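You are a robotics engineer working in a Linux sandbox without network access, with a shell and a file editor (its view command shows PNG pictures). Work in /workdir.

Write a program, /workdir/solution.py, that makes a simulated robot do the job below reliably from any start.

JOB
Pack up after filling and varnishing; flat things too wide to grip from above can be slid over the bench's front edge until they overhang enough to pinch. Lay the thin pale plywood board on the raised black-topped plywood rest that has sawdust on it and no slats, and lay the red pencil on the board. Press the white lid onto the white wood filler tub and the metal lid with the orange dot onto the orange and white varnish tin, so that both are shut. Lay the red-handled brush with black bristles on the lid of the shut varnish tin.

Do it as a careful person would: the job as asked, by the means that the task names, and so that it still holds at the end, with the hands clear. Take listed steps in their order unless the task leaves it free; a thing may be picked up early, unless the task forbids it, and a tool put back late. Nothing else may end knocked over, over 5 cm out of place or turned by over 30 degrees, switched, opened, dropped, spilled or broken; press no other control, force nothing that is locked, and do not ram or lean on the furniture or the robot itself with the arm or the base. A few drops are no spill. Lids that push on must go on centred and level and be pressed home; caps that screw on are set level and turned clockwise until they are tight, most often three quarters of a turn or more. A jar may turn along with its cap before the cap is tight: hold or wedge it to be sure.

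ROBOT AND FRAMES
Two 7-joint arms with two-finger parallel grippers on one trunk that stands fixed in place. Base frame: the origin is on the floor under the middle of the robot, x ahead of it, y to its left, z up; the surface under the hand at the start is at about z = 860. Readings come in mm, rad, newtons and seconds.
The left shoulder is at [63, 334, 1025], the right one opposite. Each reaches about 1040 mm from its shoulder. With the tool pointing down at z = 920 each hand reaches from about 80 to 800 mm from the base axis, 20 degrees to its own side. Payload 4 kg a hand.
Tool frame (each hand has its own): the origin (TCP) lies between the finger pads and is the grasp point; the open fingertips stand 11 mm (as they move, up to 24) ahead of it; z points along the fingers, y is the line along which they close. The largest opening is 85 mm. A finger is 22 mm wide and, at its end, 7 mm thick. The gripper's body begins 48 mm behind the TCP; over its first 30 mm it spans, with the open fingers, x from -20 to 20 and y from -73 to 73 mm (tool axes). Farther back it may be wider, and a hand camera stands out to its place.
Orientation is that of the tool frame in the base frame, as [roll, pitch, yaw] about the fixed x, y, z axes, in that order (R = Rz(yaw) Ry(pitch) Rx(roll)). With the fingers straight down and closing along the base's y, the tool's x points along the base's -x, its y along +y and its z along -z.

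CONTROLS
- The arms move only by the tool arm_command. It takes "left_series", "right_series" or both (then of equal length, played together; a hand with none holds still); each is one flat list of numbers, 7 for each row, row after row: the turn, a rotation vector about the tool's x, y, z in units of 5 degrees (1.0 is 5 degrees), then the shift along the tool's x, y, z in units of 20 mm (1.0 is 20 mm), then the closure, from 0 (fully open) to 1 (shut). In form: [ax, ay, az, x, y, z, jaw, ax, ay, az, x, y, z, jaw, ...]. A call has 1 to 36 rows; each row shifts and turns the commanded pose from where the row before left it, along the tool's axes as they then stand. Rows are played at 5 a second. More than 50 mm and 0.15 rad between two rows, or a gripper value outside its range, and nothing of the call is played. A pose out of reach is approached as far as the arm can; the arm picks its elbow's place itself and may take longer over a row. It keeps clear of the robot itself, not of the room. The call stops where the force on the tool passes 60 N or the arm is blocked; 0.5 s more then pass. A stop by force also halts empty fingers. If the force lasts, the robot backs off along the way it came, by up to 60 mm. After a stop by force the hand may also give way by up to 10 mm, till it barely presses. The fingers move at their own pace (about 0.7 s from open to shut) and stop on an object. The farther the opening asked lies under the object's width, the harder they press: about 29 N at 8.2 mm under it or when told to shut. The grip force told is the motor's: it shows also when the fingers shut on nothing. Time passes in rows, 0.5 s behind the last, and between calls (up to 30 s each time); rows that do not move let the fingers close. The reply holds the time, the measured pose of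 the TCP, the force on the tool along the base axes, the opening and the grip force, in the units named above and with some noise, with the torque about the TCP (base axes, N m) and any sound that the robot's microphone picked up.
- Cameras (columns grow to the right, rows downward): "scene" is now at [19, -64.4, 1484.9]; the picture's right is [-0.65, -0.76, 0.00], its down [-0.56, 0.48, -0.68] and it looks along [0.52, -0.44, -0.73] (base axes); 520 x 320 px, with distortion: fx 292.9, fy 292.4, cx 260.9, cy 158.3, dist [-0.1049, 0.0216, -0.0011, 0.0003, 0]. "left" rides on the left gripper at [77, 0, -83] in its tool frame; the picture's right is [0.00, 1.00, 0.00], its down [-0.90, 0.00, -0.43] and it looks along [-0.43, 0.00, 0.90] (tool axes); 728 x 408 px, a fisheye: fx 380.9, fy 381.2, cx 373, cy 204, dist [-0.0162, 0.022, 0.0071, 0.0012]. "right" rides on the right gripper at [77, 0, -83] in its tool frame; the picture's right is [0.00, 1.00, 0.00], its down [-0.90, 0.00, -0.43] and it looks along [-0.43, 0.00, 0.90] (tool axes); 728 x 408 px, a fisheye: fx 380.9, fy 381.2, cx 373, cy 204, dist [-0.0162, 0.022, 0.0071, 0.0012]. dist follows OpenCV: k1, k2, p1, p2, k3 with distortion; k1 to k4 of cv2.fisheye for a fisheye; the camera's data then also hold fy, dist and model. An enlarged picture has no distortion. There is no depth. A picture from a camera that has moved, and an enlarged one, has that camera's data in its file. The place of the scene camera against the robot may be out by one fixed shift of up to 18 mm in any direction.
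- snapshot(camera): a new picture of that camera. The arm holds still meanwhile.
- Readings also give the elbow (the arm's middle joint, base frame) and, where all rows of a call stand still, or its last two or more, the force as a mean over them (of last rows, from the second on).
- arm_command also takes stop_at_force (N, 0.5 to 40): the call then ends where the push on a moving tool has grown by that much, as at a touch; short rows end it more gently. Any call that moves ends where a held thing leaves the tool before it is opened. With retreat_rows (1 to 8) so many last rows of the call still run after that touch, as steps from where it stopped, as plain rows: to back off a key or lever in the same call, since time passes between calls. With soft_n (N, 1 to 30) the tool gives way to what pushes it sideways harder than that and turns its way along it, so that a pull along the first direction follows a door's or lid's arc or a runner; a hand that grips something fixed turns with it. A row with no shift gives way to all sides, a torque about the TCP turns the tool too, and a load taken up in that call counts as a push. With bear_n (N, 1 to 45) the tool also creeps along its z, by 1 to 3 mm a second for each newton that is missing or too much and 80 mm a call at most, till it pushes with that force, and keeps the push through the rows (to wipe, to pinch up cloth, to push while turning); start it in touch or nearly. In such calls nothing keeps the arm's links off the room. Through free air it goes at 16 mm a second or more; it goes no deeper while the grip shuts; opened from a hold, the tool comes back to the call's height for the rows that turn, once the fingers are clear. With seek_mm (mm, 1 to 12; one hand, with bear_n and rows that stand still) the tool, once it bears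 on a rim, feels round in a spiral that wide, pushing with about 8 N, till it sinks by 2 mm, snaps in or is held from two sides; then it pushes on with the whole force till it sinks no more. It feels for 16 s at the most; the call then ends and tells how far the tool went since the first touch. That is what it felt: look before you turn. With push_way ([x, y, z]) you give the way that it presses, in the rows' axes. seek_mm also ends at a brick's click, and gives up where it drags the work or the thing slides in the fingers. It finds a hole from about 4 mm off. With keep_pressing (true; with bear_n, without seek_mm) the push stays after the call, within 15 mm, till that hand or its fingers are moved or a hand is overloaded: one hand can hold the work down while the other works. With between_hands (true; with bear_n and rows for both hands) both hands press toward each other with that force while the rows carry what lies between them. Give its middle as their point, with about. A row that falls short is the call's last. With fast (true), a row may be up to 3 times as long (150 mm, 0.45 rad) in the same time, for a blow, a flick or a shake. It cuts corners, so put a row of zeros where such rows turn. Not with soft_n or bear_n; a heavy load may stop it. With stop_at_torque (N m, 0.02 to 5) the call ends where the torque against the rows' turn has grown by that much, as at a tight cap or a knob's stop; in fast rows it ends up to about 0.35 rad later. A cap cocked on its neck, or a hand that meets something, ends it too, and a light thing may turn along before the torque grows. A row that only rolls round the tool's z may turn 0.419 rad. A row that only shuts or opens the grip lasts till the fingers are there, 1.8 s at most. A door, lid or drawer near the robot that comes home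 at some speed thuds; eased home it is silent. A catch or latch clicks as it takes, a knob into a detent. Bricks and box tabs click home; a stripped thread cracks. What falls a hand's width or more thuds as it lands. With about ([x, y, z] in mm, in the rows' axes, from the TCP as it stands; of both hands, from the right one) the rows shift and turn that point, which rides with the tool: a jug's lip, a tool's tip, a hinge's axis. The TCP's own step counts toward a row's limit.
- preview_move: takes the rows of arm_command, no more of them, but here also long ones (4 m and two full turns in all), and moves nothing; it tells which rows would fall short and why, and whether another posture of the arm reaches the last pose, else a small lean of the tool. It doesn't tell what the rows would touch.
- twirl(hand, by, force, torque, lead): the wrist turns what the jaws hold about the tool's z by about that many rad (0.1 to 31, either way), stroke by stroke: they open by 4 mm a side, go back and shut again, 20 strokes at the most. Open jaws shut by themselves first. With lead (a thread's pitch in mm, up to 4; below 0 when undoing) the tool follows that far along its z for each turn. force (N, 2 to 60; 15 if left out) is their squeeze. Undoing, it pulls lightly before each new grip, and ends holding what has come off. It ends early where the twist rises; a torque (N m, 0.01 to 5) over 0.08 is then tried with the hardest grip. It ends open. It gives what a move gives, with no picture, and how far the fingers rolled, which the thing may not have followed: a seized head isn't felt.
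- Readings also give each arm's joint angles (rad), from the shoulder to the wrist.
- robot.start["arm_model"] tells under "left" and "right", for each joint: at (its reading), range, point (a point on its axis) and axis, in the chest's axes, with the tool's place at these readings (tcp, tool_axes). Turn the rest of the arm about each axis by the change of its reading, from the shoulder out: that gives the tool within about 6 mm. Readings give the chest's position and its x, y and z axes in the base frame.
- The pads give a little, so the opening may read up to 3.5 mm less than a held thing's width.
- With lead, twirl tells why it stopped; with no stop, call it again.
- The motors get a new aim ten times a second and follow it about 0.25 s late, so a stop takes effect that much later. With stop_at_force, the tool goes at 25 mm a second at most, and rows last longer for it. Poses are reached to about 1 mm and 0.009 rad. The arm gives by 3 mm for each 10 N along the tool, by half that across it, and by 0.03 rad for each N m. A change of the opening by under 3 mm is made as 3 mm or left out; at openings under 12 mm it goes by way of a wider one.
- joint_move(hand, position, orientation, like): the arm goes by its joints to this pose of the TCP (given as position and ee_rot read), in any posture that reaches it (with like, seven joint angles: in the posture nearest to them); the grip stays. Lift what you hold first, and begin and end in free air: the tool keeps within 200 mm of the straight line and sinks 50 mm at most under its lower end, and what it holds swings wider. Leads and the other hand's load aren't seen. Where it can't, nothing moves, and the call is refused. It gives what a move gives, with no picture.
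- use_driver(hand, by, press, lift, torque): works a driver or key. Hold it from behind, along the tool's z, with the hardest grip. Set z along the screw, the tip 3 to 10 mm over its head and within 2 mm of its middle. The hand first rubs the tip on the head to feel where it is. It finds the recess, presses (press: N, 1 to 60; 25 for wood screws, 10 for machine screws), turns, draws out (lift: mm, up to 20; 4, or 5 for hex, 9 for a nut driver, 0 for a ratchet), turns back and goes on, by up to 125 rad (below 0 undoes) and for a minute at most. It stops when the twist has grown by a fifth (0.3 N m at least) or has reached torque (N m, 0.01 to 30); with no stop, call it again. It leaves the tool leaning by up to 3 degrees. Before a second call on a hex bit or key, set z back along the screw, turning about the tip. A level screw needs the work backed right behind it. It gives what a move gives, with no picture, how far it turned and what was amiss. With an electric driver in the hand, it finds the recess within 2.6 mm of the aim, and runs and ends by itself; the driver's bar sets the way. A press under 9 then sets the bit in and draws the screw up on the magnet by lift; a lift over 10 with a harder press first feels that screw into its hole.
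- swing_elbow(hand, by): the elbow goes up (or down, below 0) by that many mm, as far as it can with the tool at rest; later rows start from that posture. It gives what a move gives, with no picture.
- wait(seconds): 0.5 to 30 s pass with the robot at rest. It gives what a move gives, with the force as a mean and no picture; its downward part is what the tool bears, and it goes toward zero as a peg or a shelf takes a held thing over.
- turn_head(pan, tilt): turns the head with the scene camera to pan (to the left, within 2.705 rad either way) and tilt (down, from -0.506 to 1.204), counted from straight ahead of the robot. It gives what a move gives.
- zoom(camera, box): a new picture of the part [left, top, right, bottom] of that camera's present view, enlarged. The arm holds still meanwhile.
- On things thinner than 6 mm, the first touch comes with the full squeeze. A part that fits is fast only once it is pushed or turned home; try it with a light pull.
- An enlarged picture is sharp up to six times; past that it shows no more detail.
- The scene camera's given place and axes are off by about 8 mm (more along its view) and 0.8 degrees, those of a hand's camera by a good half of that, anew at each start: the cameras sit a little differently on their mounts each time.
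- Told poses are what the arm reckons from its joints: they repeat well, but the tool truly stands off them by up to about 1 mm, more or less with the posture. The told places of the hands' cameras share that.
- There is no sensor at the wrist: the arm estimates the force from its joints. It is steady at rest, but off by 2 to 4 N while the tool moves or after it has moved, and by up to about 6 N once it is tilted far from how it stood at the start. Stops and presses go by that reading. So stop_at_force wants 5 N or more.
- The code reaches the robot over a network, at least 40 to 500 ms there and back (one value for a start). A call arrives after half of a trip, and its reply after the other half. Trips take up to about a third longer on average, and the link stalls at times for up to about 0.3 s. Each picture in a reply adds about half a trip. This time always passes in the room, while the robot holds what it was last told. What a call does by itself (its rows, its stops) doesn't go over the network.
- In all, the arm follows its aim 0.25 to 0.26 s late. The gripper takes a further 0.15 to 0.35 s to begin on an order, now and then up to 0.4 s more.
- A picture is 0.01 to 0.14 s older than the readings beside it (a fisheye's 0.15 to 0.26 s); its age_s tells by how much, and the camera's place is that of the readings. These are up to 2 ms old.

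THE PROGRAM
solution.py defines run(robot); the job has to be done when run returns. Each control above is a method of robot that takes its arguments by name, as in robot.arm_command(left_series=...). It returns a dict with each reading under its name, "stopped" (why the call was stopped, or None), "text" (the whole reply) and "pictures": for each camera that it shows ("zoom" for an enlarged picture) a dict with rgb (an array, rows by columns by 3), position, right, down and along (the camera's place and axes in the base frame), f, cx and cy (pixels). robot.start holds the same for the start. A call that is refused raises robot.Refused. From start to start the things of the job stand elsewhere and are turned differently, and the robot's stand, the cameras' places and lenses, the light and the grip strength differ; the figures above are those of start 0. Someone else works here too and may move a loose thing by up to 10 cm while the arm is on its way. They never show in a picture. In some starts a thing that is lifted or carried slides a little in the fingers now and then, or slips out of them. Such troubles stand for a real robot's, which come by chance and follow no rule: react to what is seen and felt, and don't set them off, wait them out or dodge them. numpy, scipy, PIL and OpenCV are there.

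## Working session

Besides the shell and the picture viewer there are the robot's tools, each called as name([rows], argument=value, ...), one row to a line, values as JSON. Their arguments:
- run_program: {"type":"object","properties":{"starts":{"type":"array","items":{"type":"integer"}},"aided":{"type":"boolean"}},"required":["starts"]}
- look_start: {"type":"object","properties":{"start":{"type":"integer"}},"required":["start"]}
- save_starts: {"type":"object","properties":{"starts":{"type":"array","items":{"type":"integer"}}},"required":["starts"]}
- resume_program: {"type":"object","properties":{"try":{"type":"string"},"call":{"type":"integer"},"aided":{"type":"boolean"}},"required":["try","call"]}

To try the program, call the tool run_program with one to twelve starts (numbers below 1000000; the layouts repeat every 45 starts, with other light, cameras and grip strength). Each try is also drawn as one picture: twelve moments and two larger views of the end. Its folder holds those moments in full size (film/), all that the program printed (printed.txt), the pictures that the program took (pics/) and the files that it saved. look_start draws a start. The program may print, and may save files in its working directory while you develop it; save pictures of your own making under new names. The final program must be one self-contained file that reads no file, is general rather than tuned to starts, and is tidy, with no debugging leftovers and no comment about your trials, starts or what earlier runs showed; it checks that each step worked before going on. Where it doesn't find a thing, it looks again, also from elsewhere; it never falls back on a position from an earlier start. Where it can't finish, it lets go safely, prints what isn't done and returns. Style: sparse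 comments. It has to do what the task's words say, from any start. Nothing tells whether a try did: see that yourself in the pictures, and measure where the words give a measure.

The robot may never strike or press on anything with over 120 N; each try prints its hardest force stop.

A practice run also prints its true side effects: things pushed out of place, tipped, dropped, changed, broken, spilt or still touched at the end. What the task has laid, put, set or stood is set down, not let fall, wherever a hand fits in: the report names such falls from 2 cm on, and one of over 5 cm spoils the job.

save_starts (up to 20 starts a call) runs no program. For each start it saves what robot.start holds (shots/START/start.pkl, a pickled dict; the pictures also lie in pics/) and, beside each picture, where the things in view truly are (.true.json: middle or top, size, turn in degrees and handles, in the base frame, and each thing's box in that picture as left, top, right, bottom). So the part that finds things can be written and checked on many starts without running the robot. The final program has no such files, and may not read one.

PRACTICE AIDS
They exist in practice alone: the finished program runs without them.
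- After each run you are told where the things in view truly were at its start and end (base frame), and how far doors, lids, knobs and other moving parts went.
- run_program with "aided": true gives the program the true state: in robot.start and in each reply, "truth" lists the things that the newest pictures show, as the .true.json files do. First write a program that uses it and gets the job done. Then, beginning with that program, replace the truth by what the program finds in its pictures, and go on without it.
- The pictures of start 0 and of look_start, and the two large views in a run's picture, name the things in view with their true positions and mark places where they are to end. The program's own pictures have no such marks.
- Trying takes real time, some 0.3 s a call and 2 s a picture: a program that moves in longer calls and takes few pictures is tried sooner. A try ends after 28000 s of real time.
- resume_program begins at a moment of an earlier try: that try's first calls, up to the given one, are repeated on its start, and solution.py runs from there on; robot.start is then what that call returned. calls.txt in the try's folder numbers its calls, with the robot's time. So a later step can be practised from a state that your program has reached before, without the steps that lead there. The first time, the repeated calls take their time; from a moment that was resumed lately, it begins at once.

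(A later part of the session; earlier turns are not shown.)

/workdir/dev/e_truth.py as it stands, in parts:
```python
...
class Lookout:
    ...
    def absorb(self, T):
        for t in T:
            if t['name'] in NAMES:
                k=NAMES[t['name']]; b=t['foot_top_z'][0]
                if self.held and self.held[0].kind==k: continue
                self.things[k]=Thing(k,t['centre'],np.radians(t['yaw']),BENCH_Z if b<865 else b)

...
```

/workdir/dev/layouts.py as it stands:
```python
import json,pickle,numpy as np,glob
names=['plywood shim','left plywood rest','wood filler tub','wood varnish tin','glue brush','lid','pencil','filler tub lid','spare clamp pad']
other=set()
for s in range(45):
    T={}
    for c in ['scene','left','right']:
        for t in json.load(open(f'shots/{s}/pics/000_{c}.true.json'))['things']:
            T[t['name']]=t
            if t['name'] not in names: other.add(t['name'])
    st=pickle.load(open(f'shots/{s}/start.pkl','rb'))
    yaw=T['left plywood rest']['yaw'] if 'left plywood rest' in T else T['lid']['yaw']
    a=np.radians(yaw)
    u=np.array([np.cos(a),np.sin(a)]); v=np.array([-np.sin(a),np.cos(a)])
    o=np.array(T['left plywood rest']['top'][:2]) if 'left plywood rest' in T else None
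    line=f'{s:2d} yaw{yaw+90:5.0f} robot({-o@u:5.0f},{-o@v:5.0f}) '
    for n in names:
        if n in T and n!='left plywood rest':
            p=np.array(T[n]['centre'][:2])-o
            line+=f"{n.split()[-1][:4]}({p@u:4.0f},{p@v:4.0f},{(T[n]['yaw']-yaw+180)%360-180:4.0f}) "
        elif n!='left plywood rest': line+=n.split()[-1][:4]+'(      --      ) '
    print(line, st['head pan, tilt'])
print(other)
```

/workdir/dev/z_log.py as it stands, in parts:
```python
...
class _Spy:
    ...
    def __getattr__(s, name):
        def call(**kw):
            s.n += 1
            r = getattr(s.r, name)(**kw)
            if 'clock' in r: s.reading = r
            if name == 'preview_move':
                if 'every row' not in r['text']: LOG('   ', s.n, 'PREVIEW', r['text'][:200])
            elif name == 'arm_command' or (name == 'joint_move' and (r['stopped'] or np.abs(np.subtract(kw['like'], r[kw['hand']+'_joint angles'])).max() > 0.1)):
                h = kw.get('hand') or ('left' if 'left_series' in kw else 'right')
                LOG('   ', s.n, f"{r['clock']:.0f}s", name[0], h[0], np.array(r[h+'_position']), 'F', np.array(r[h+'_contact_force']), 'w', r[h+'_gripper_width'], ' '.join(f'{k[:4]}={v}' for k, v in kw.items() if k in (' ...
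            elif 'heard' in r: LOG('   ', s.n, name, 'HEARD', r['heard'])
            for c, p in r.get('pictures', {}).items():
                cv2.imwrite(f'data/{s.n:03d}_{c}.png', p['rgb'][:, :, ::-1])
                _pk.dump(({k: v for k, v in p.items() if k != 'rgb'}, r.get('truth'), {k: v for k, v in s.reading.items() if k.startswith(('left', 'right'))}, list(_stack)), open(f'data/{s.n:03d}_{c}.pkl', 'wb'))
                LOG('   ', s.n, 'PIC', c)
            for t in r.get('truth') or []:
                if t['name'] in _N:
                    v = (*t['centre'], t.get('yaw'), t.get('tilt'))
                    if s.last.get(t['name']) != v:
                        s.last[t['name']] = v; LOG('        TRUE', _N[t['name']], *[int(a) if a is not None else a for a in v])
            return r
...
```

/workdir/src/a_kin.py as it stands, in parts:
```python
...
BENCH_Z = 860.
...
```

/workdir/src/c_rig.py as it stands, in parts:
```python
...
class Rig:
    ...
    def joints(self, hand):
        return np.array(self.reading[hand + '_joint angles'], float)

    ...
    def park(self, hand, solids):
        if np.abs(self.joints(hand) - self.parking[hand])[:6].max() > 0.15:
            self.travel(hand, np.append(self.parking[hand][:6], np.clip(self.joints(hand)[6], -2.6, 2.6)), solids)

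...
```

```bash
cd /workdir && wc runs/012_start1/out.txt && ls runs/012_start1 && head -150 runs/012_start1/out.txt | cut -c1-170
```

```text
  607  7118 36409 runs/012_start1/out.txt
calls.txt
data
film
film.png
out.txt
pics
printed.txt
solution.py
> survey
>> begin . 85.0
        TRUE board 604 62 864 -90 0
        TRUE tub 773 -165 917 113 0
        TRUE tin 720 -290 918 -90 0
        TRUE brush 720 -407 867 -13 0
        TRUE metal lid 460 -270 862 -90 0
        TRUE pencil 624 -118 864 80 0
        TRUE white lid 460 -100 865 -90 0
    4 11s j r [ 200.5 -629.7 1221.8] F [ 0.5  0.7 -1.4] w 85.1     LIKE [-0.8 -0.   0.2  1.3  0.1  1.7  2.5] [-0.7 -0.   0.4  1.3  0.1  1.7  2.5]
    5 14s j r [  86.3 -685.4 1206. ] F [ 0.9 -0.3  0.5] w 85.1     LIKE [-1.5  0.1  0.   1.3  0.   1.7  2.5] [-1.3  0.   0.2  1.3 -0.   1.7  2.5]
    7 20s j l [ 454.6  364.4 1212.8] F [1.2 0.8 0.5] w 85.1     LIKE [-0.3  0.   0.   1.4 -0.3  1.5  0.9] [-0.1 -0.   0.2  1.4 -0.3  1.5  0.9]
<< begin (left cost 1.58 z[ 0.3 -0.2 -0.9] q[-0.3  0.   0.   1.4 -0.3  1.5  0.9]) cpu0.1
    9 PIC left
>> begin . 85.0
    10 22s j r [  86.6 -685.3 1205.9] F [ 0.4 -0.1  0.3] w 85.1     LIKE [-1.5  0.1  0.   1.3  0.   1.7  2.5] [-1.3  0.   0.2  1.3 -0.   1.7  2.5]
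<< begin (left cost 0.11 z[ 0.2 -0.4 -0.9] q[ 0.2  0.3  0.   1.  -0.3  1.5  0.8]) cpu0.0
    13 PIC left
>> begin [(left cost 0.00 z[ 0.6 -0.3 -0.7] qNone) (left cost 0.50 z[ 0.6 -0.3 -0.7] qNone) (left cost 1.00 z[ 0.6 -0.3 -0.7] qNone)] 85.0
    14 26s j r [  86.6 -685.3 1205.9] F [0.1 0.1 0.3] w 85.1     LIKE [-1.5  0.1  0.   1.3  0.   1.7  2.5] [-1.3  0.   0.2  1.3 -0.   1.7  2.6]
<< begin (left cost 0.09 z[ 0.6 -0.3 -0.7] q[-0.9 -0.6 -0.7  2.3 -1.   0.9  1.1]) cpu0.0
    18 PIC left
>> begin [(left cost 0.00 z[ 0.1  0.2 -1. ] qNone) (left cost 0.50 z[ 0.1  0.2 -1. ] qNone) (left cost 1.00 z[ 0.1  0.2 -1. ] qNone)] 85.0
    19 34s j r [  86.6 -685.3 1205.9] F [ 0.8 -0.8  0.2] w 85.1     LIKE [-1.5  0.1  0.   1.3  0.   1.7  2.6] [-1.3  0.   0.2  1.3 -0.   1.7  2.6]
<< begin (left cost 0.14 z[ 0.1  0.2 -1. ] q[-1.9 -0.8 -1.7  1.2 -0.6  1.7 -0.9]) cpu0.1
    25 PIC left
>> begin [(left cost 0.00 z[-0.1 -0.2 -1. ] qNone) (left cost 0.50 z[-0.1 -0.2 -1. ] qNone) (left cost 1.00 z[-0.1 -0.2 -1. ] qNone)] 85.0
    26 46s j r [  86.6 -685.3 1205.9] F [ 0.4 -0.9 -0.5] w 85.1     LIKE [-1.5  0.1  0.   1.3  0.   1.7  2.6] [-1.3  0.   0.2  1.3 -0.   1.7  2.6]
<< begin (left cost 0.12 z[-0.1 -0.2 -1. ] q[-0.3  0.9 -1.7  1.2  0.8  1.8  0.8]) cpu0.1
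    32 PIC left
>> begin [(left cost 0.00 z[ 0.1 -0.  -1. ] qNone) (left cost 0.50 z[ 0.1 -0.  -1. ] qNone) (left cost 1.00 z[ 0.1 -0.  -1. ] qNone)] 85.0
    33 57s j r [  86.6 -685.3 1205.9] F [-0.5  0.3 -0.4] w 85.1     LIKE [-1.5  0.1  0.   1.3  0.   1.7  2.6] [-1.3  0.   0.2  1.3 -0.   1.7  2.6]
<< begin (left cost 0.08 z[ 0.1 -0.  -1. ] q[ 0.1  0.6 -0.8  0.9  0.4  1.8 -0.2]) cpu0.0
    37 PIC left
>> begin . 85.0
    40 70s j l [  86.5  684.9 1205.5] F [-0.1 -0.6  0.3] w 85.1     LIKE [-1.5  0.1  0.   1.3  0.   1.7 -0.2] [-1.3  0.   0.2  1.3 -0.   1.7 -0.2]
    41 73s j r [ 277.9 -582.1 1302.4] F [-0.2 -1.6 -0.8] w 85.1     LIKE [-1.6 -0.2 -0.4  1.2 -0.3  1.7  1.9] [-1.5 -0.2 -0.3  1.2 -0.3  1.7  1.9]
<< begin (right cost 0.59 z[ 0.4  0.1 -0.9] q[-2.  -0.6 -1.5  1.1 -0.9  1.7  0.6]) cpu0.1
    45 PIC right
>> begin . 85.0
    46 81s j l [  86.9  685.  1205.5] F [ 0.9 -0.6  1.7] w 85.1     LIKE [-1.5  0.1  0.   1.3  0.   1.7 -0.2] [-1.3  0.   0.2  1.3 -0.   1.7 -0.2]
<< begin (right cost 0.08 z[ 0.4 -0.  -0.9] q[-2.5 -0.6 -1.4  1.1 -0.9  1.7  0.6]) cpu0.0
    49 PIC right
>> begin [(right cost 0.00 z[ 0.7  0.1 -0.7] qNone) (right cost 0.50 z[ 0.7  0.1 -0.7] qNone) (right cost 1.00 z[ 0.7  0.1 -0.7] qNone)] 85.0
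    50 85s j l [  86.9  685.  1205.5] F [ 1.  -0.6  1.4] w 85.1     LIKE [-1.5  0.1  0.   1.3  0.   1.7 -0.2] [-1.3  0.   0.2  1.3 -0.   1.7 -0.2]
<< begin (right cost 0.23 z[ 0.7  0.1 -0.7] q[-1.8 -0.9 -0.5  2.3 -1.1  1.6  1.5]) cpu0.0
    54 PIC right
>> begin [(right cost 0.00 z[ 0.   0.2 -1. ] qNone) (right cost 0.50 z[ 0.   0.2 -1. ] qNone) (right cost 1.00 z[ 0.   0.2 -1. ] qNone)] 85.0
    55 92s j l [  86.9  685.  1205.5] F [ 1.  -0.5  1.4] w 85.1     LIKE [-1.5  0.1  0.   1.3  0.   1.7 -0.2] [-1.3  0.   0.2  1.3 -0.   1.7 -0.2]
    57 96s j r [ 318.1 -268.  1157.5] F [ 1.1 -1.3 -0.4] w 85.1     LIKE [-1.7 -0.4 -0.5  2.1 -0.9  1.9  1.7] [-1.6 -0.4 -0.4  2.1 -0.9  1.8  1.6]
<< begin (right cost 0.08 z[ 0.   0.2 -1. ] q[-0.5  0.4 -0.6  1.4  0.   1.4  1.4]) cpu0.2
    61 PIC right
>> begin [(right cost 0.00 z[ 0.1 -0.2 -1. ] qNone) (right cost 0.50 z[ 0.1 -0.2 -1. ] qNone) (right cost 1.00 z[ 0.1 -0.2 -1. ] qNone)] 85.0
    62 103s j l [  86.8  685.  1205.5] F [ 1.5 -0.3  0.6] w 85.1     LIKE [-1.5  0.1  0.   1.3  0.   1.7 -0.2] [-1.3  0.   0.2  1.3 -0.   1.7 -0.2]
<< begin (right cost 0.15 z[ 0.1 -0.2 -1. ] q[-2.1 -0.8 -1.3  1.4 -0.7  1.7 -0.7]) cpu0.1
    68 PIC right
>> begin [(right cost 0.00 z[ 0.1  0.  -1. ] qNone) (right cost 0.50 z[ 0.1  0.  -1. ] qNone) (right cost 1.00 z[ 0.1  0.  -1. ] qNone)] 85.0
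    69 114s j l [  86.8  685.  1205.5] F [ 0.1 -0.5 -0.1] w 85.1     LIKE [-1.5  0.1  0.   1.3  0.   1.7 -0.2] [-1.3  0.   0.2  1.3 -0.   1.7 -0.2]
<< begin (right cost 0.07 z[ 0.1  0.  -1. ] q[-2.5 -0.4 -2.1  1.1 -0.4  1.7  0.4]) cpu0.0
    72 PIC right
> lay_board
>> find board
>>> begin . 85.0
    73 120s j l [  86.8  685.  1205.5] F [ 0.2 -0.3  0.3] w 85.1     LIKE [-1.5  0.1  0.   1.3  0.   1.7 -0.2] [-1.3  0.   0.2  1.3 -0.   1.7 -0.2]
<<< begin (right cost 0.09 z[ 0.3  0.2 -0.9] q[-2.  -0.7 -1.9  1.2 -0.8  1.3  0.5]) cpu0.0
    76 PIC right
<< find <board 604.0 62.0 -90 z860> cpu0.2
>> pinch_and_set board .
>>> find board
>>>> begin . 85.0
    77 125s j l [  86.6  685.1 1205.5] F [0.2 0.3 0.3] w 85.1     LIKE [-1.5  0.1  0.   1.3  0.   1.7 -0.2] [-1.3  0.   0.2  1.3 -0.   1.7 -0.2]
<<<< begin (right cost 0.05 z[ 0.3  0.2 -0.9] q[-2.  -0.7 -1.9  1.2 -0.8  1.3  0.5]) cpu0.0
    80 PIC right
<<< find <board 604.0 62.0 -90 z860> cpu0.2
>>> slide_to_edge <board 604.0 62.0 -90 z860> .
>>>> drag [<board 604.0 62.0 -90 z860> <board 483.0 62.0 0 z860> <board 458.0 62.0 0 z860>]
>>>>> begin . 50.0
    81 138s j l [  86.6  685.1 1205.5] F [0.2 0.2 0.2] w 85.1     LIKE [-1.5  0.1  0.   1.3  0.   1.7 -0.2] [-1.3  0.   0.2  1.3 -0.   1.7 -0.2]
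    84 142s a r [604.4  62.1 963.1] F [-0.6  0.3  0. ] w 50.5     
<<<<< begin (right cost 0.57 z[ 0.4  0.3 -0.9] q[-2.  -0.8 -2.1  1.3 -1.   1.   0.7]) cpu0.2
    85 143s a r [604.3  63.2 907.2] F [-0.5  0.9  1.2] w 50.5     
>>>>> has_moved <board 604.0 62.0 -90 z860>
    86 PIC right
<<<<< has_moved False cpu0.0
    87 148s a r [605.   63.1 892.8] F [-0.6 -0.6  2.3] w 50.5 stop=5.0  the force on the tool changed b   
>>>>> has_moved <board 604.0 62.0 -90 z860>
    88 PIC right
<<<<< has_moved False cpu0.0
    89 156s a r [480.4  62.5 892.3] F [ 1.3 -0.3  9.2] w 50.9 bear=9.0    
        TRUE board 562 71 864 -78 0
    90 158s a r [461.8  61.5 892.1] F [4.8 0.5 9.8] w 51.3 bear=9.0    
        TRUE board 544 70 864 -78 0
    91 159s a r [458.4  61.5 921.6] F [-0.3  0.1 -1.1] w 50.5   the held thing left the tool; t   
        TRUE board 542 69 864 -78 0
    92 160s a r [461.6  61.3 960. ] F [0.7 0.  0. ] w 50.5     
>>> find board
>>>> begin . 85.0
    93 162s j l [  86.6  685.1 1205.5] F [0.1 0.2 0.1] w 85.1     LIKE [-1.5  0.1  0.   1.3  0.   1.7 -0.2] [-1.3  0.   0.2  1.3 -0.   1.7 -0.2]
    96 167s a r [ 447.2    9.3 1091.8] F [-0.5 -0.8 -0.6] w 85.1     
<<<< begin (right cost 0.13 z[ 0.1  0.4 -0.9] q[-1.8 -0.6 -1.7  1.4 -1.   1.5  1.4]) cpu0.0
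    97 PIC right
<<< find <board 542.0 69.0 -78 z860> cpu0.2
>>> slide_to_edge <board 542.0 69.0 -78 z860> .
>>>> drag [<board 542.0 69.0 -78 z860> <board 458.0 54.0 0 z860>]
>>>>> begin . 50.0
    98 184s j l [  86.7  685.2 1205.5] F [-0.1  0.6  0.2] w 85.1     LIKE [-1.5  0.1  0.   1.3  0.   1.7 -0.2] [-1.3  0.   0.2  1.3 -0.   1.7 -0.1]
    101 188s a r [542.3  70.1 962.5] F [ 0.3 -0.1  0.4] w 50.2     
<<<<< begin (right cost 0.51 z[ 0.2  0.4 -0.9] q[-2.  -0.8 -2.   1.4 -1.2  1.2  1.3]) cpu0.2
    102 189s a r [541.5  69.  906.9] F [-1.5 -1.9  0.4] w 50.5     
>>>>> has_moved <board 542.0 69.0 -78 z860>
    103 PIC right
<<<<< has_moved False cpu0.0
    104 194s a r [542.3  69.7 892.7] F [-1.1 -2.   1.1] w 50.5 stop=5.0  the force on the tool changed b   
>>>>> has_moved <board 542.0 69.0 -78 z860>
    105 PIC right
<<<<< has_moved False cpu0.0
    106 202s a r [461.4  53.3 892.5] F [ 5.8 -1.3  9.4] w 50.9 bear=9.0    
        TRUE board 537 69 864 -79 0
    107 203s a r [458.   54.7 955.2] F [-0.1  0.7 -0.1] w 50.2     
>>> find board
>>>> begin . 85.0
    108 204s j l [  86.7  685.1 1205.5] F [-0.2  0.7  0.2] w 85.1     LIKE [-1.5  0.1  0.   1.3  0.   1.7 -0.1] [-1.3  0.   0.2  1.3 -0.   1.7 -0.1]
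    111 210s a r [ 447.3    1.1 1092.2] F [ 1.3 -0.7 -0.1] w 85.1     
<<<< begin (right cost 0.14 z[ 0.1  0.4 -0.9] q[-1.8 -0.7 -1.5  1.5 -1.1  1.7  1.5]) cpu0.0
    112 PIC right
<<< find <board 537.0 69.0 -79 z860> cpu0.2
>>> slide_to_edge <board 537.0 69.0 -79 z860> .
>>>> drag [<board 537.0 69.0 -79 z860> <board 458.0 54.0 0 z860>]
>>>>> begin . 50.0
    113 227s j l [  86.6  685.1 1205.6] F [-0.3  0.6 -0.2] w 85.1     LIKE [-1.5  0.1  0.   1.3  0.   1.7 -0.1] [-1.3  0.   0.2  1.3 -0.   1.7 -0.1]
    116 232s a r [537.2  69.7 962.9] F [ 2.3 -0.7  1.2] w 50.2     
<<<<< begin (right cost 0.54 z[ 0.2  0.4 -0.9] q[-2.  -0.8 -2.   1.5 -1.2  1.2  1.3]) cpu0.2
    117 233s a r [537.8  68.3 907.4] F [ 0.6 -0.6  1.2] w 50.5     
>>>>> has_moved <board 537.0 69.0 -79 z860>
    118 PIC right
<<<<< has_moved False cpu0.0
    119 238s a r [537.3  69.5 892.9] F [-0.4 -1.5  1.5] w 50.5 stop=5.0  the force on the tool changed b   
>>>>> has_moved <board 537.0 69.0 -79 z860>
    120 PIC right
<<<<< has_moved False cpu0.0
    121 245s a r [462.3  53.6 892.4] F [ 4.9 -2.9 11.1] w 50.9 bear=9.0    
        TRUE board 534 69 864 -79 0
    122 247s a r [459.2  54.9 955.6] F [0.8 0.  0.1] w 50.5     
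>>> find board
>>>> begin . 85.0
    123 248s j l [  86.6  685.1 1205.6] F [-0.7  0.  -0.4] w 85.1     LIKE [-1.5  0.1  0.   1.3  0.   1.7 -0.1] [-1.3  0.   0.2  1.3 -0.   1.7 -0.1]
    126 254s a r [ 446.8    1.1 1091.9] F [ 0.2 -1.3  0. ] w 85.1     
<<<< begin (right cost 0.14 z[ 0.1  0.4 -0.9] q[-1.8 -0.7 -1.5  1.5 -1.1  1.7  1.5]) cpu0.0
    127 PIC right
<<< find <board 534.0 69.0 -79 z860> cpu0.2
```

```bash
cd /workdir && grep -v "LIKE \[-1.5" runs/012_start1/out.txt | awk '/lay_pencil/{f=1} f' | grep -v "begin \. \|PIC\|has_moved" | cut -c1-170 | head -150
```

```text
> lay_pencil
>> find pencil
    203 472s a r [ 594.7 -159.6 1020.7] F [ 0.6  0.2 -0.7] w 85.1     
<<< begin (right cost 0.14 z[ 0.2  0.3 -0.9] q[-2.3 -0.8 -1.7  1.5 -1.2  1.6  1.5]) cpu0.0
<< find <pencil 624.0 -118.0 80 z860> cpu0.1
>> pick_and_lay <pencil 624.0 -118.0 80 z860> . [board]
    208 480s a r [ 622.1 -129.2  961.2] F [0.2 0.5 1.3] w 28.1     
<<< begin (right cost 0.19 z[ 0.1  0.3 -0.9] q[-2.5 -0.8 -2.1  1.2 -1.1  1.5  1.8]) cpu0.3
    209 481s a r [ 623.5 -119.6  909.4] F [ 0.6 -1.2  2.2] w 28.1     
    211 484s a r [ 624.3 -115.9  890.9] F [-0.2 -0.7  0.8] w 28.1 stop=7.0    
    212 486s a r [ 624.2 -116.   886.2] F [-1.1 -0.9  3.1] w 28.1 stop=5.0    
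    213 486s a r [ 624.2 -116.   886.2] F [-0.8 -0.8  1.7] w 28.1     
    214 488s a r [ 624.3 -116.2  886.7] F [ 0.1 -1.2  2.3] w 7.6     
        TRUE pencil 624 -118 864 80 1
    215 492s a r [ 523.8   69.8 1047.3] F [-0.1 -1.9  1.1] w 6.5     
        TRUE pencil 524 68 1023 100 19
        TRUE pencil 524 68 1023 99 19
>>> support_shift [board]
<<< support_shift [0. 0. 0.] cpu0.0
    217 496s a r [527.7  68.7 949.6] F [-1.4 -1.5  3.1] w 6.5   the force on the tool passed it   
        TRUE board 527 68 864 -80 0
        TRUE pencil 528 70 928 101 45
!! pick_and_lay Trouble stopped in row 11 (right hand): the force on the tool passed its limit at 60 N (the readin
! lay_pencil Trouble stopped in row 11 (right hand): the force on the tool passed its limit at 60 N (the readin
    218 498s a r [527.8  69.  948.9] F [-0.8 -0.2  0.6] w 50.2     
    219 499s a r [529.3  54.4 986.7] F [-0.5 -1.1  0. ] w 50.2     
> shut tub
>> find tub
    224 508s a r [ 723.6 -176.6 1125.4] F [ 0.6 -0.6 -1.1] w 84.7     
<<< begin (right cost 0.14 z[ 0.4  0.1 -0.9] q[-2.5 -0.9 -1.6  0.8 -1.3  1.7  0.5]) cpu0.0
<< find <tub 773.0 -165.0 113 z860> cpu0.1
>> pinch_and_set white lid <tub 773.0 -165.0 113 z860>
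>>> find white lid
<<<< begin (right cost 0.13 z[ 0.3  0.2 -0.9] q[-1.4 -0.2 -1.7  2.  -0.4  0.8  0.4]) cpu0.0
<<< find <white lid 460.0 -100.0 -90 z860> cpu0.1
>>> slide_to_edge <white lid 460.0 -100.0 -90 z860> <tub 773.0 -165.0 113 z860>
>>>> drag [<white lid 460.0 -100.0 -90 z860> <white lid 389.0 -115.0 -90 z860>]
    234 531s a r [469.9 -99.6 963.3] F [-0.3 -0.3  0.3] w 30.0     
<<<<< begin (right cost 0.04 z[ 0.  0. -1.] q[-2.  -0.7 -1.9  1.5 -0.7  1.4  0.6]) cpu0.1
    235 532s a r [470.5 -99.8 906.5] F [ 1.2 -0.1 -0.6] w 30.0     
    237 536s a r [470.5 -99.3 893.3] F [0.  0.2 0.6] w 30.0 stop=5.0  the force on the tool changed b   
    239 541s a r [ 402.7 -115.2  892.9] F [ 4.4  1.4 11.5] w 30.4 bear=7.0    
        TRUE white lid 400 -117 865 -91 0
    240 542s a r [ 399.7 -115.6  957.2] F [-1.3 -0.7  0.8] w 30.0     
        TRUE white lid 399 -118 865 -91 0
>>> find white lid
    245 551s a r [ 346.3 -142.4 1022.8] F [-0.4 -0.1 -0.1] w 85.1     
<<<< begin (right cost 0.12 z[ 0.3  0.2 -0.9] q[-1.6  0.2 -2.3  2.1  0.3  0.7 -0.3]) cpu0.0
<<< find <white lid 399.0 -118.0 -91 z860> cpu0.1
>>> drag [<white lid 399.0 -118.0 -91 z860> <white lid 388.0 -118.0 -91 z860>]
    250 558s a r [ 408.9 -117.8  963.1] F [ 0.2 -0.2 -1.2] w 30.4     
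<<<< begin (right cost 0.04 z[ 0.  0. -1.] q[-2.2 -0.4 -2.5  1.7 -0.3  1.1  0.3]) cpu0.1
    251 559s a r [ 408.6 -118.1  907.1] F [-0.1 -0.3 -0.1] w 30.4     
    253 564s a r [ 408.5 -118.2  893.2] F [-0.6  0.6  1. ] w 30.4 stop=5.0  the force on the tool changed b   
    255 566s a r [ 400.2 -116.9  892.9] F [ 0.6 -0.1  7.4] w 30.8 bear=7.0    
        TRUE white lid 393 -117 865 -91 0
    256 567s a r [ 398.3 -118.2  960.2] F [-1.1  0.4 -1.4] w 30.4     
>>> find white lid
    260 574s a r [ 345.5 -145.5 1022.5] F [ 0.4 -0.4 -0.4] w 85.1     
<<<< begin (right cost 0.09 z[ 0.3  0.2 -0.9] q[-1.6  0.2 -2.3  2.2  0.3  0.7 -0.3]) cpu0.0
<<< find <white lid 393.0 -117.0 -91 z860> cpu0.1
>>> drag [<white lid 393.0 -117.0 -91 z860> <white lid 388.0 -117.0 -91 z860>]
    263 577s j r [ 371.6 -141.4 1010.8] F [-0.6 -0.5 -0.4] w 85.1     LIKE [-1.9 -0.1 -2.4  2.   0.   0.9  0. ] [-1.7 -0.1 -2.2  2.   0.   0.9  0. ]
    266 582s a r [ 403.  -117.2  963. ] F [-0.5  1.   0. ] w 30.0     
<<<< begin (right cost 0.04 z[ 0.  0. -1.] q[-2.2 -0.4 -2.5  1.8 -0.3  1.1  0.3]) cpu0.1
    267 583s a r [ 402.3 -117.1  906.5] F [-0.9 -1.1  0.6] w 30.0     
    269 587s a r [ 401.8 -116.9  893.3] F [-1.3 -1.3  1.1] w 30.0 stop=5.0  the force on the tool changed b   
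    271 589s a r [ 401.2 -116.2  893.2] F [ 0.7 -0.3  6.1] w 30.0 bear=7.0    
        TRUE white lid 392 -117 865 -91 0
    272 591s a r [ 398.3 -116.7  960.6] F [-0.1  0.1 -1. ] w 30.0     
>>> find white lid
    276 597s a r [ 345.5 -145.  1022.2] F [-0.3  0.4 -1.4] w 84.7     
<<<< begin (right cost 0.09 z[ 0.3  0.2 -0.9] q[-1.6  0.2 -2.3  2.2  0.3  0.7 -0.3]) cpu0.0
<<< find <white lid 392.0 -117.0 -91 z860> cpu0.2
>>> drag [<white lid 392.0 -117.0 -91 z860> <white lid 388.0 -117.0 -91 z860>]
    279 601s j r [ 371.3 -141.3 1011.2] F [ 0.4 -0.4 -0.5] w 84.7     LIKE [-1.8 -0.1 -2.4  2.   0.   0.9  0. ] [-1.7 -0.1 -2.2  1.9  0.   0.9  0. ]
    282 606s a r [ 402.3 -117.2  963.6] F [ 1.1  0.3 -0.3] w 30.4     
<<<< begin (right cost 0.04 z[ 0.  0. -1.] q[-2.1 -0.4 -2.5  1.8 -0.3  1.1  0.3]) cpu0.1
    283 607s a r [ 401.5 -117.   906.7] F [ 1.6 -0.6 -0.7] w 30.4     
    285 611s a r [ 401.6 -117.1  893.2] F [ 1.  -0.2 -0.4] w 30.4 stop=5.0  the force on the tool changed b   
    287 613s a r [ 399.5 -116.2  893.1] F [ 3.3 -1.   6.9] w 30.8 bear=7.0    
        TRUE white lid 391 -116 865 -91 0
    288 615s a r [ 398.2 -116.4  960.4] F [-0.3  1.4 -0.9] w 30.4     
>>> find white lid
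    292 621s a r [ 346.  -144.7 1022.1] F [ 1.2  1.  -0.6] w 85.1     
<<<< begin (right cost 0.09 z[ 0.3  0.2 -0.9] q[-1.6  0.2 -2.3  2.2  0.3  0.7 -0.3]) cpu0.0
<<< find <white lid 391.0 -116.0 -91 z860> cpu0.2
    308 665s a l [ 291.4 -116.   864.8] F [ 1.9 -0.7 -0.3] w 36.1     
<<< begin (left cost 1.15 z[1. 0. 0.] q[ 1.6  1.2 -0.3  1.7  1.5  1.8 -1.4]) cpu8.9
    309 666s a l [ 292.2 -115.9  864.5] F [ 1.8 -0.4 -0.4] w 36.1     
    310 669s a l [ 337.4 -115.8  865. ] F [ 2.1 -0.8  0.3] w 36.1 stop=8.0    
    311 671s a l [ 337.2 -115.9  865.4] F [ 2.4 -0.9  1.5] w 9.1     
        TRUE white lid 391 -116 865 -91 1
    312 676s a l [ 704.8 -166.5 1041.6] F [ 2.3 -0.2  0. ] w 9.1     
        TRUE white lid 758 -167 1041 -92 2
>>> support_shift [tub]
<<< support_shift [0. 0. 0.] cpu0.0
    314 678s a l [ 702.4 -164.3  997.9] F [ 2.2 -0.3  1. ] w 9.1     
        TRUE white lid 756 -165 997 -92 2
    315 683s a l [ 702.5 -164.2  979.4] F [ 2.7 -0.3  2.9] w 9.1 stop=6.0    
        TRUE white lid 756 -165 979 -92 2
    316 685s a l [ 702.3 -164.3  977.9] F [ 3.3 -0.7  1. ] w 19.4     
        TRUE white lid 756 -165 977 -92 4
    317 686s a l [ 702.3 -164.3  978. ] F [ 3.3 -0.8  1.1] w 44.1     
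        TRUE white lid 755 -165 976 -92 10
    318 688s a l [ 662.1 -164.4  977.7] F [ 2.4 -0.4  0.2] w 44.1     
    319 690s a l [ 657.4 -165.3 1037.4] F [ 3.  -1.  -0.6] w 44.1     
>> find white lid
    323 697s a l [ 687.  -114.9 1118.3] F [1.5 0.1 0.6] w 85.1     
<<< begin (left cost 0.37 z[ 0.5 -0.4 -0.8] q[ 0.3  0.8 -1.   0.8  0.9  1.1 -0.4]) cpu0.0
<< find <white lid 755.0 -165.0 -92 z963> cpu0.2
>> centre_lid <white lid 755.0 -165.0 -92 z963> <tub 773.0 -165.0 113 z860> 3.5
    328 706s a l [ 678.5 -165.  1024. ] F [ 1.6 -1.1 -0.1] w 44.5     
<<< begin (left cost 0.15 z[ 1. -0. -0.] q[ 0.6  1.2 -0.9  1.3  2.5  1.6 -2.1]) cpu0.1
    329 708s a l [ 678.9 -164.7  993.5] F [ 1.3 -1.   0.1] w 44.5     
    330 709s a l [ 678.4 -164.6  968.1] F [ 1.3 -0.4 -0.5] w 44.5 stop=7.0    
    331 713s a l [ 716.4 -164.7  968.7] F [ 0.8 -1.   1.2] w 44.8 stop=10.0    
        TRUE tub 774 -165 917 113 0
        TRUE white lid 775 -165 974 -90 0
    332 715s a l [ 703.  -165.1  968.7] F [ 2.5 -0.3 -0.4] w 44.5     
        TRUE white lid 774 -165 973 -90 0
    333 716s a l [ 702.5 -165.  1023.6] F [ 2.  -0.4  0.1] w 44.5     
>> find white lid
    335 723s j l [ 702.1 -115.7 1108.4] F [ 0.9 -0.3 -0.2] w 44.5     LIKE [ 0.3  1.1 -1.7  0.8  1.7  1.4 -0.5] [ 0.2  1.1 -1.6  0.8  1.6  1.4 -0.5]
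    337 725s a l [ 701.9 -115.5 1108.1] F [ 0.6 -0.5 -0.5] w 85.1     
<<< begin (left cost 0.41 z[ 0.5 -0.3 -0.8] q[ 0.3  1.1 -1.7  0.8  1.7  1.4 -0.5]) cpu0.0
<< find <white lid 774.0 -165.0 -90 z969> cpu0.2
>> press_lid <white lid 774.0 -165.0 -90 z969> <tub 773.0 -165.0 113 z860>
    341 730s a l [ 767.9 -161.  1059.1] F [0.9 0.3 0.9] w 19.8     
<<< begin (left cost 0.57 z[ 0.5 -0.4 -0.8] q[ 0.4  1.2 -1.6  0.4  1.7  1.3 -0.3]) cpu0.1
    342 731s a l [ 768.2 -160.7 1019.4] F [0.3 0.5 0.9] w 19.8     
    343 736s a l [ 769.1 -161.4 1003. ] F [0.9 0.1 1.9] w 19.8 stop=5.0  the force on the tool changed b   
    344 744s a l [ 770.6 -163.  1002.1] F [-2.9  2.9 14. ] w 19.8 stop=32.0  HEARD snap  
        TRUE tub 775 -166 917 113 1
        TRUE white lid 776 -166 973 -91 1
    345 746s a l [ 767.6 -160.4 1057.3] F [1.2 0.1 0.3] w 19.8     
        TRUE tub 774 -165 917 113 0
        TRUE white lid 774 -165 972 -91 0
<< press_lid True cpu0.1
> shut tin
>> find tin
    348 751s a l [ 657.4 -230.3 1112. ] F [ 2.  -0.6  0.8] w 85.1     
<<< begin (left cost 0.31 z[ 0.4 -0.4 -0.8] q[ 0.5  1.1 -1.4  0.5  1.4  1.3 -0.3]) cpu0.0
<< find <tin 720.0 -290.0 -90 z860> cpu0.1
>> pinch_and_set metal lid <tin 720.0 -290.0 -90 z860>
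>>> find metal lid
<<<< begin (left cost 0.10 z[ 0.2 -0.3 -0.9] q[ 0.5  1.1 -1.6  1.2  1.3  1.4 -0.7]) cpu0.0
<<< find <metal lid 460.0 -270.0 -90 z860> cpu0.1
>>> slide_to_edge <metal lid 460.0 -270.0 -90 z860> <tin 720.0 -290.0 -90 z860>
>>>> drag [<metal lid 460.0 -270.0 -90 z860> <metal lid 392.0 -270.0 -90 z860>]
```

```bash
cd /workdir && cat dev/mont.py && D=runs/012_start1/data && python dev/mont.py /tmp/m.png 2 1.0 $D/009_left.png $D/013_left.png $D/045_right.png $D/049_right.png $D/210_right.png $D/216_right.png; python dev/layouts.py | cut -c1-200
```

```text
import cv2,sys,numpy as np
# mont.py out cols scale files...
out,cols,sc=sys.argv[1],int(sys.argv[2]),float(sys.argv[3])
ims=[]
for f in sys.argv[4:]:
    im=cv2.imread(f)
    im=cv2.resize(im,None,fx=sc,fy=sc,interpolation=cv2.INTER_AREA if sc<1 else cv2.INTER_CUBIC)
    p=f.split('/')
    cv2.putText(im,(p[1][-9:]+' ' if len(p)>2 else '')+p[-1][:-4],(3,12),0,0.42,(0,255,255),1)
    ims.append(im)
H=max(i.shape[0] for i in ims);W=max(i.shape[1] for i in ims)
rows=(len(ims)+cols-1)//cols
M=np.zeros((rows*H,cols*W,3),np.uint8)
for k,i in enumerate(ims): M[k//cols*H:k//cols*H+i.shape[0],k%cols*W:k%cols*W+i.shape[1]]=i
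cv2.imwrite(out,M)
 0 yaw  -45 robot(  330, -560) shim( 268,  94,   0) tub( 465, 194, 177) tin( 784, 197, 159) brus( 607, 250, 126) lid( 600, -49,   0) penc( 506,  69,  -7) lid( 429, -50,   0) pad( 142, 115,  25)  [-0.7
 1 yaw    0 robot(  330, -510) shim( 268,  94,   0) tub( 495, 263,-157) tin( 620, 210,   0) brus( 737, 210,  77) lid( 600, -50,   0) penc( 448, 114, 170) lid( 430, -50,   0) pad( 143, 115,  25)  [0.09
 2 yaw    0 robot(  280, -460) shim( 268,  94,   0) tub( 458, 214,-119) tin( 731, 265, -79) brus( 588, 251,-103) lid( 600, -50,   0) penc( 543,  90,   0) lid(      --      ) pad( 143, 115,  25)  [0.04
 3 yaw    0 robot(  380, -460) shim( 268,  94,   0) tub( 467, 250,  38) tin( 627, 308, -73) brus( 682,  84, 171) lid( 600, -50,   0) penc( 470,  82,-123) lid( 430, -50,   0) pad( 143, 115,  25)  [0.19
 4 yaw    0 robot(  330, -510) shim( 268,  94,   0) tub( 467, 123, -51) tin( 741, 232, 175) brus( 648,  85,  -6) lid( 600, -50,   0) penc( 526, -53, -98) lid( 430, -50,   0) pad( 142, 115,  25)  [-0.0
 5 yaw   45 robot(  330, -510) shim( 268,  94,   0) tub( 429, 190,-133) tin( 577, 252,  37) brus( 724,  71,  90) lid( 600, -50,   0) penc( 441,  80,   0) lid( 430, -49,   0) pad( 142, 115,  25)  [0.91
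 6 yaw    0 robot(  330, -560) shim( 268,  94,   0) tub( 436, 171, -15) tin( 716, 249,-148) brus( 665, 106,  -3) lid( 600, -50,   0) penc( 440,  80,   0) lid( 430, -50,   0) pad( 143, 115,  25)  [0.07
 7 yaw    0 robot(  330, -460) shim( 268,  94,   0) tub( 458, 249,   2) tin( 724, 296, -51) brus( 540, 244,  86) lid( 600, -50,   0) penc( 496, 120, 170) lid( 430, -50,   0) pad( 142, 115,  25)  [0.10
 8 yaw    0 robot(  280, -510) shim( 268,  94,   0) tub( 520, 215, -57) tin( 833, 231,  -7) brus( 636, 264,  75) lid( 600, -50,   0) penc( 427,  78,-141) lid( 430, -50,   0) pad( 143, 115,  25)  [0.00
 9 yaw    0 robot(  380, -560) shim( 268,  94,   0) tub( 437, 156, 163) tin( 754, 304, -75) brus( 648, 134,  56) lid( 600, -50,   0) penc( 440,  80,   0) lid( 430, -50,   0) pad(      --      )  [0.04
10 yaw    0 robot(  380, -510) shim( 268,  94,   0) tub( 438, 253, -12) tin( 711, 235,   0) brus( 665,  78, 146) lid( 600, -50,   0) penc( 523, -67, -86) lid( 430, -50,   0) pad(      --      )  [0.14
11 yaw    0 robot(  330, -460) shim( 268,  94,   0) tub( 531, 184,  72) tin( 777, 208,   8) brus( 714, -69,  97) lid( 600, -50,   0) penc( 416, 226, -91) lid( 430, -50,   0) pad( 143, 115,  25)  [-0.0
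12 yaw    0 robot(  280, -460) shim( 268,  94,   0) tub( 490, 267,-169) tin( 664, 216,-132) brus( 630,  80,   0) lid( 600, -50,   0) penc( 496, 107, -97) lid( 430, -50,   0) pad( 143, 115,  25)  [-0.0
13 yaw    0 robot(  330, -510) shim( 268,  94,   0) tub( 447, 236, 179) tin( 819, 218,  85) brus( 666, 114,-176) lid( 600, -50,   0) penc( 531,  35,-166) lid( 430, -50,   0) pad( 142, 115,  25)  [0.07
14 yaw    0 robot(  380, -460) shim( 268,  94,   0) tub( 547, 189, -68) tin( 749, 207, -93) brus( 653,  63, 174) lid( 600, -50,   0) penc( 460,  53,   3) lid(      --      ) pad(      --      )  [0.13
15 yaw    0 robot(  330, -460) shim( 282, 101,   6) tub( 499, 231, 106) tin( 731, 204,-174) brus( 719,  14,  75) lid( 600, -50,   0) penc( 475, 102,-138) lid( 430, -50,   0) pad( 143, 115,  25)  [0.11
16 yaw    0 robot(  380, -560) shim( 268,  94,   0) tub( 492, 176,-101) tin( 625, 151, 103) brus( 813, 220, 155) lid( 600, -50,   0) penc( 464,  53,  21) lid( 430, -50,   0) pad(      --      )  [0.13
17 yaw    0 robot(  380, -560) shim( 268,  94,   0) tub( 428, 117, -40) tin( 831, 286,  89) brus( 706,  36, 101) lid( 600, -50,   0) penc( 535, 152,  89) lid(      --      ) pad(      --      )  [0.18
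18 yaw    0 robot(  330, -560) shim( 268,  94,   0) tub( 395, 160, 175) tin( 665, 320, -55) brus( 536, 265, -96) lid( 600, -50,   0) penc( 440,  80,   0) lid( 430, -50,   0) pad(      --      )  [0.22
19 yaw    0 robot(  330, -560) shim( 268,  94,   0) tub( 410, 172,  96) tin( 690, 162, 168) brus( 560, 304,   5) lid( 600, -50,   0) penc( 489,  28,-175) lid( 430, -50,   0) pad(      --      )  [0.17
20 yaw    0 robot(  280, -510) shim( 268,  94,   0) tub( 481, 233, -49) tin( 832, 281,-157) brus( 669, 122,-104) lid( 600, -50,   0) penc( 518,  94,-138) lid(      --      ) pad(      --      )  [0.02
21 yaw    0 robot(  330, -460) shim( 268,  94,   0) tub( 453, 238, -98) tin( 588, 242,-129) brus( 630,  80,   0) lid( 600, -50,   0) penc( 537,  14,-179) lid( 430, -50,   0) pad( 143, 115,  25)  [0.22
22 yaw    0 robot(  430, -410) shim( 268,  94,   0) tub( 459, 232,-137) tin( 754, 286,  75) brus( 766, 147, 177) lid( 600, -50,   0) penc( 587,  55, -35) lid( 430, -50,   0) pad( 143, 115,  25)  [0.15
23 yaw    0 robot(  380, -560) shim( 268,  94,   0) tub( 521, 223,  -8) tin( 697, 309,-102) brus( 718,  30, -81) lid( 600, -50,   0) penc( 509, 134,  -3) lid( 430, -50,   0) pad(      --      )  [-0.0
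24 yaw    0 robot(  380, -460) shim( 268,  94,   0) tub( 442, 235,  15) tin( 646, 228, 139) brus( 514,  28, -93) lid( 600, -50,   0) penc( 409,  90,  56) lid( 430, -50,   0) pad( 142, 115,  25)  [0.21
25 yaw    0 robot(  380, -460) shim( 268,  94,   0) tub( 447, 171,  13) tin( 773, 191,  81) brus( 606,  41, 171) lid( 600, -50,   0) penc( 359, 150, -90) lid( 430, -50,   0) pad( 142, 115,  25)  [0.14
26 yaw    0 robot(  330, -510) shim( 268,  94,   0) tub( 449, 190,-148) tin( 645, 288, -57) brus( 665, 101,-180) lid( 600, -50,   0) penc( 445,  56, 171) lid( 430, -50,   0) pad( 142, 115,  25)  [0.02
27 yaw    0 robot(  330, -460) shim( 268,  94,   0) tub( 444, 149, 178) tin( 547, 278,   7) brus( 676, 106,   0) lid( 600, -50,   0) penc( 440,  80,   0) lid( 430, -50,   0) pad( 142, 115,  25)  [0.13
28 yaw    0 robot(  330, -460) shim( 268,  94,   0) tub( 474, 213,-141) tin( 798, 268, -45) brus( 630,  80,   0) lid( 600, -50,   0) penc( 440,  80,   0) lid( 430, -50,   0) pad( 143, 115,  25)  [0.05
29 yaw    0 robot(  380, -460) shim( 268,  94,   0) tub( 492, 214, -36) tin( 665, 233,-130) brus( 630,  80,   0) lid( 600, -50,   0) penc( 440,  56,-170) lid( 430, -50,   0) pad( 143, 115,  25)  [0.27
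30 yaw    0 robot(  280, -460) shim( 268,  94,   0) tub( 448, 175,-138) tin( 704, 294, 114) brus( 599, 253,  90) lid( 600, -50,   0) penc( 440,  80,   0) lid( 430, -50,   0) pad( 143, 115,  25)  [-0.0
31 yaw    0 robot(  280, -460) shim( 268,  94,   0) tub( 568, 206, -36) tin( 704, 250,-163) brus( 674,  77,-160) lid( 600, -50,   0) penc( 431,  63, 153) lid( 430, -50,   0) pad( 143, 115,  25)  [0.13
32 yaw    0 robot(  330, -510) shim( 268,  94,   0) tub( 411, 155,-175) tin( 658, 238,-115) brus( 631,  63, -20) lid( 600, -50,   0) penc( 502, 133, -85) lid( 430, -50,   0) pad(      --      )  [0.18
33 yaw    0 robot(  330, -560) shim( 268,  94,   0) tub( 450, 165, 176) tin( 703, 243, 126) brus( 704,  12,-102) lid( 600, -50,   0) penc( 499,  19,  90) lid(      --      ) pad(      --      )  [0.03
34 yaw    0 robot(  280, -510) shim( 268,  94,   0) tub( 499, 157, 175) tin( 652, 276, -15) brus( 796, 227,-110) lid( 600, -50,   0) penc( 597,  40,-170) lid( 430, -50,   0) pad( 143, 115,  25)  [-0.0
35 yaw    0 robot(  330, -460) shim( 268,  94,   0) tub( 513, 184, 109) tin( 823, 283, 121) brus( 653, 104,-128) lid( 600, -50,   0) penc( 415, 110, -98) lid( 430, -50,   0) pad( 143, 115,  25)  [0.09
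36 yaw    0 robot(  380, -510) shim( 268,  94,   0) tub( 424, 172, 158) tin( 691, 206, 143) brus( 724, -46, -86) lid( 600, -50,   0) penc( 509, 166,  98) lid( 430, -50,   0) pad(      --      )  [0.12
37 yaw    0 robot(  330, -510) shim( 268,  94,   0) tub( 439, 264,-109) tin( 578, 280, -66) brus( 679,  30,  87) lid( 600, -50,   0) penc( 383,-126,-180) lid( 430, -50,   0) pad( 143, 115,  25)  [0.18
38 yaw    0 robot(  280, -560) shim( 268,  94,   0) tub( 445, 269, -18) tin( 575, 191,  78) brus( 713, 171, -89) lid( 600, -50,   0) penc( 371, 145, -85) lid( 430, -50,   0) pad(      --      )  [-0.1
39 yaw    0 robot(  280, -560) shim( 268,  94,   0) tub( 439, 155, 109) tin( 725, 294, 153) brus( 565, 209,-105) lid( 600, -50,   0) penc( 578,  22, 177) lid( 430, -50,   0) pad( 143, 115,  25)  [-0.0
40 yaw    0 robot(  330, -560) shim( 268,  94,   0) tub( 441, 183, -94) tin( 708, 315, 135) brus( 680, 158,  31) lid( 600, -50,   0) penc( 440,  80,   0) lid( 430, -50,   0) pad(      --      )  [-0.0
41 yaw    0 robot(  280, -460) shim( 268,  94,   0) tub( 499, 204, -67) tin( 715, 285, -33) brus( 639, 100, 178) lid( 600, -50,   0) penc( 474,  24,-177) lid( 430, -50,   0) pad( 143, 115,  25)  [0.02
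42 yaw    0 robot(  330, -460) shim( 268,  94,   0) tub( 487, 175,  48) tin( 702,  90, -95) brus( 778, 202,   4) lid( 600, -50,   0) penc( 481,  55, -22) lid( 430, -50,   0) pad( 143, 115,  25)  [-0.0
43 yaw    0 robot(  380, -460) shim( 268,  94,   0) tub( 407, 188,  86) tin( 733, 303,-163) brus( 647,  88, 164) lid( 600, -50,   0) penc( 485,  97,  86) lid( 430, -50,   0) pad( 142, 115,  25)  [0.15
44 yaw  -45 robot(  380, -510) shim( 268,  94,   0) tub( 528, 183,-163) tin( 763, 187,  -1) brus( 631,  64, 167) lid( 600, -49,   0) penc( 402, 238, -84) lid( 430, -49,   0) pad( 142, 115,  25)  [-0.5
{'toolbox handle', 'sanded pine slat', 'grey shop rag', 'toolbox latch', 'alcohol bottle cap', 'rubbing alcohol bottle', 'toolbox lid', 'blue spray bottle', 'white pail', 'hand brush', 'rough cut pine
```

View /tmp/m.png

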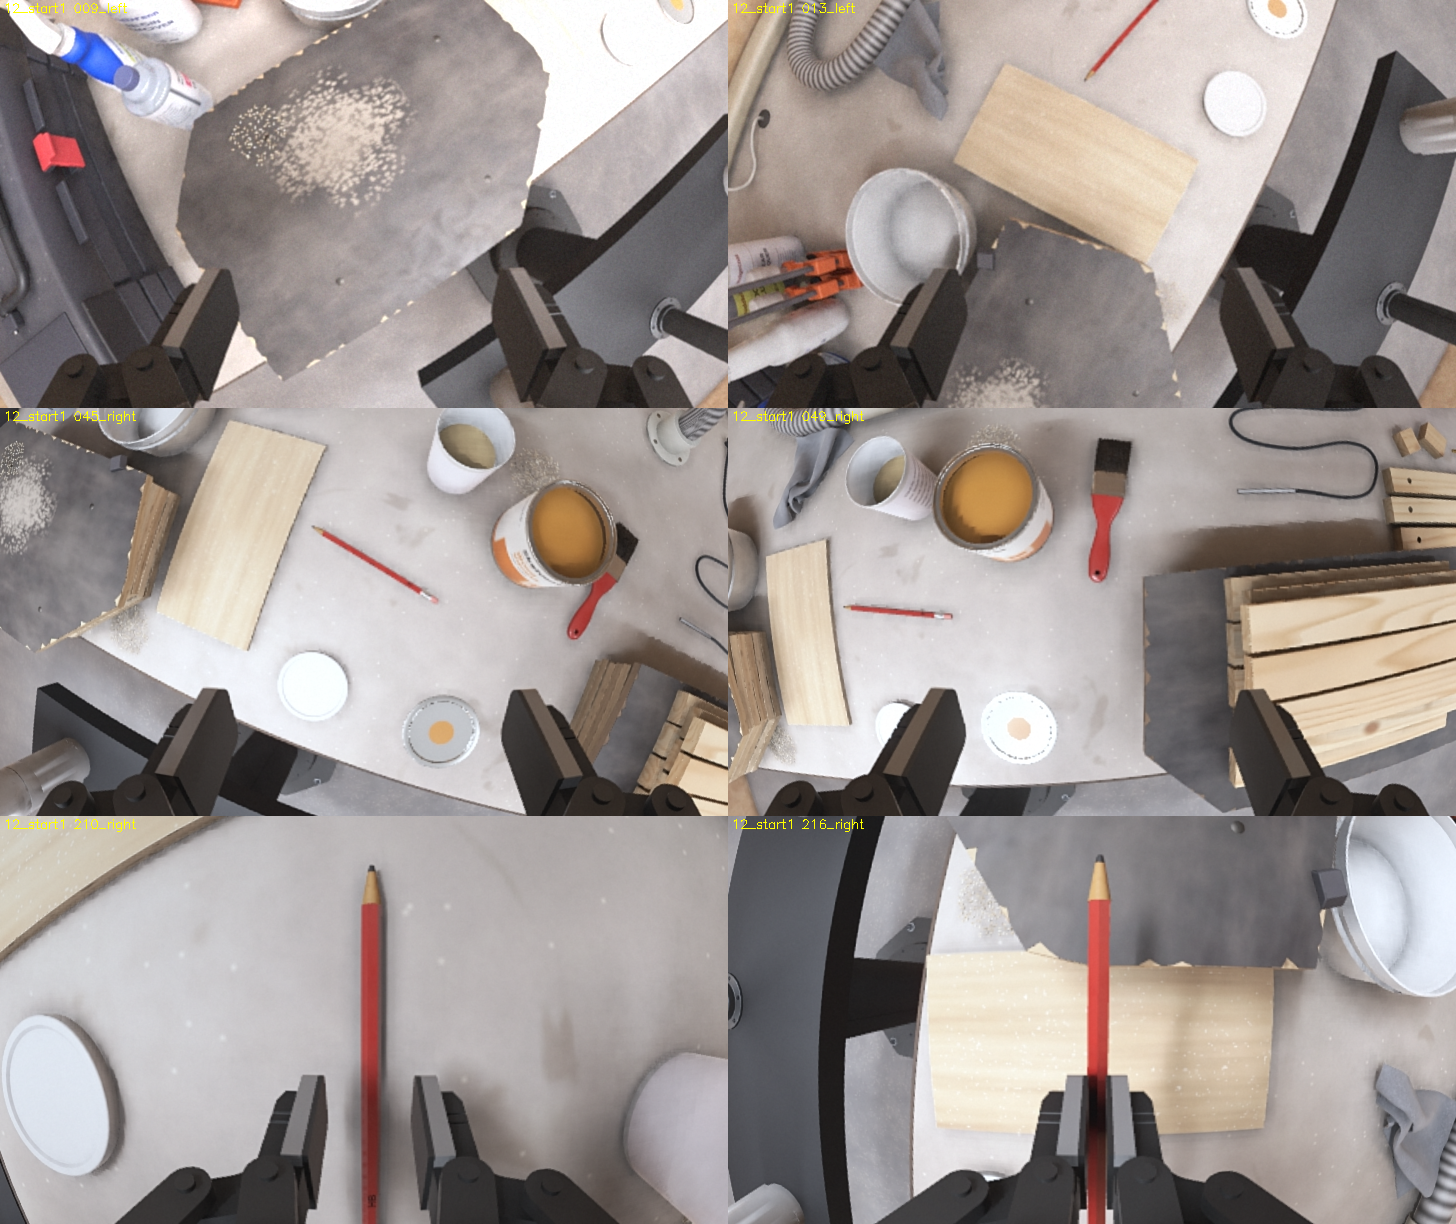

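```bash
cd /workdir && python - <<'E'
import re
p='dev/e_truth.py'; s=open(p).read()
s=s.replace("np.radians(t['yaw']),BENCH_Z","np.radians(t['yaw']+90*(k=='board')),BENCH_Z")
open(p,'w').write(s)
p='src/c_rig.py'; s=open(p).read()
s=s.replace("if np.abs(self.joints(hand) - self.parking[hand])[:6].max() > 0.15:","if np.abs(self.joints(hand) - self.parking[hand])[:6].max() > 0.3:")
open(p,'w').write(s)
p='dev/z_log.py'; s=open(p).read()
s=s.replace("['hand']+'_joint angles'])).max() > 0.1)","['hand']+'_joint angles'])).max() > 0.3)")
open(p,'w').write(s)
E
cat > dev/build_truth.sh <<'E'
cd /workdir; cat src/a_kin.py src/b_world.py src/c_rig.py dev/e_truth.py src/f_job.py dev/z_run.py dev/z_log.py > solution.py
E
sh dev/build_truth.sh
```

```text
(no output)
```

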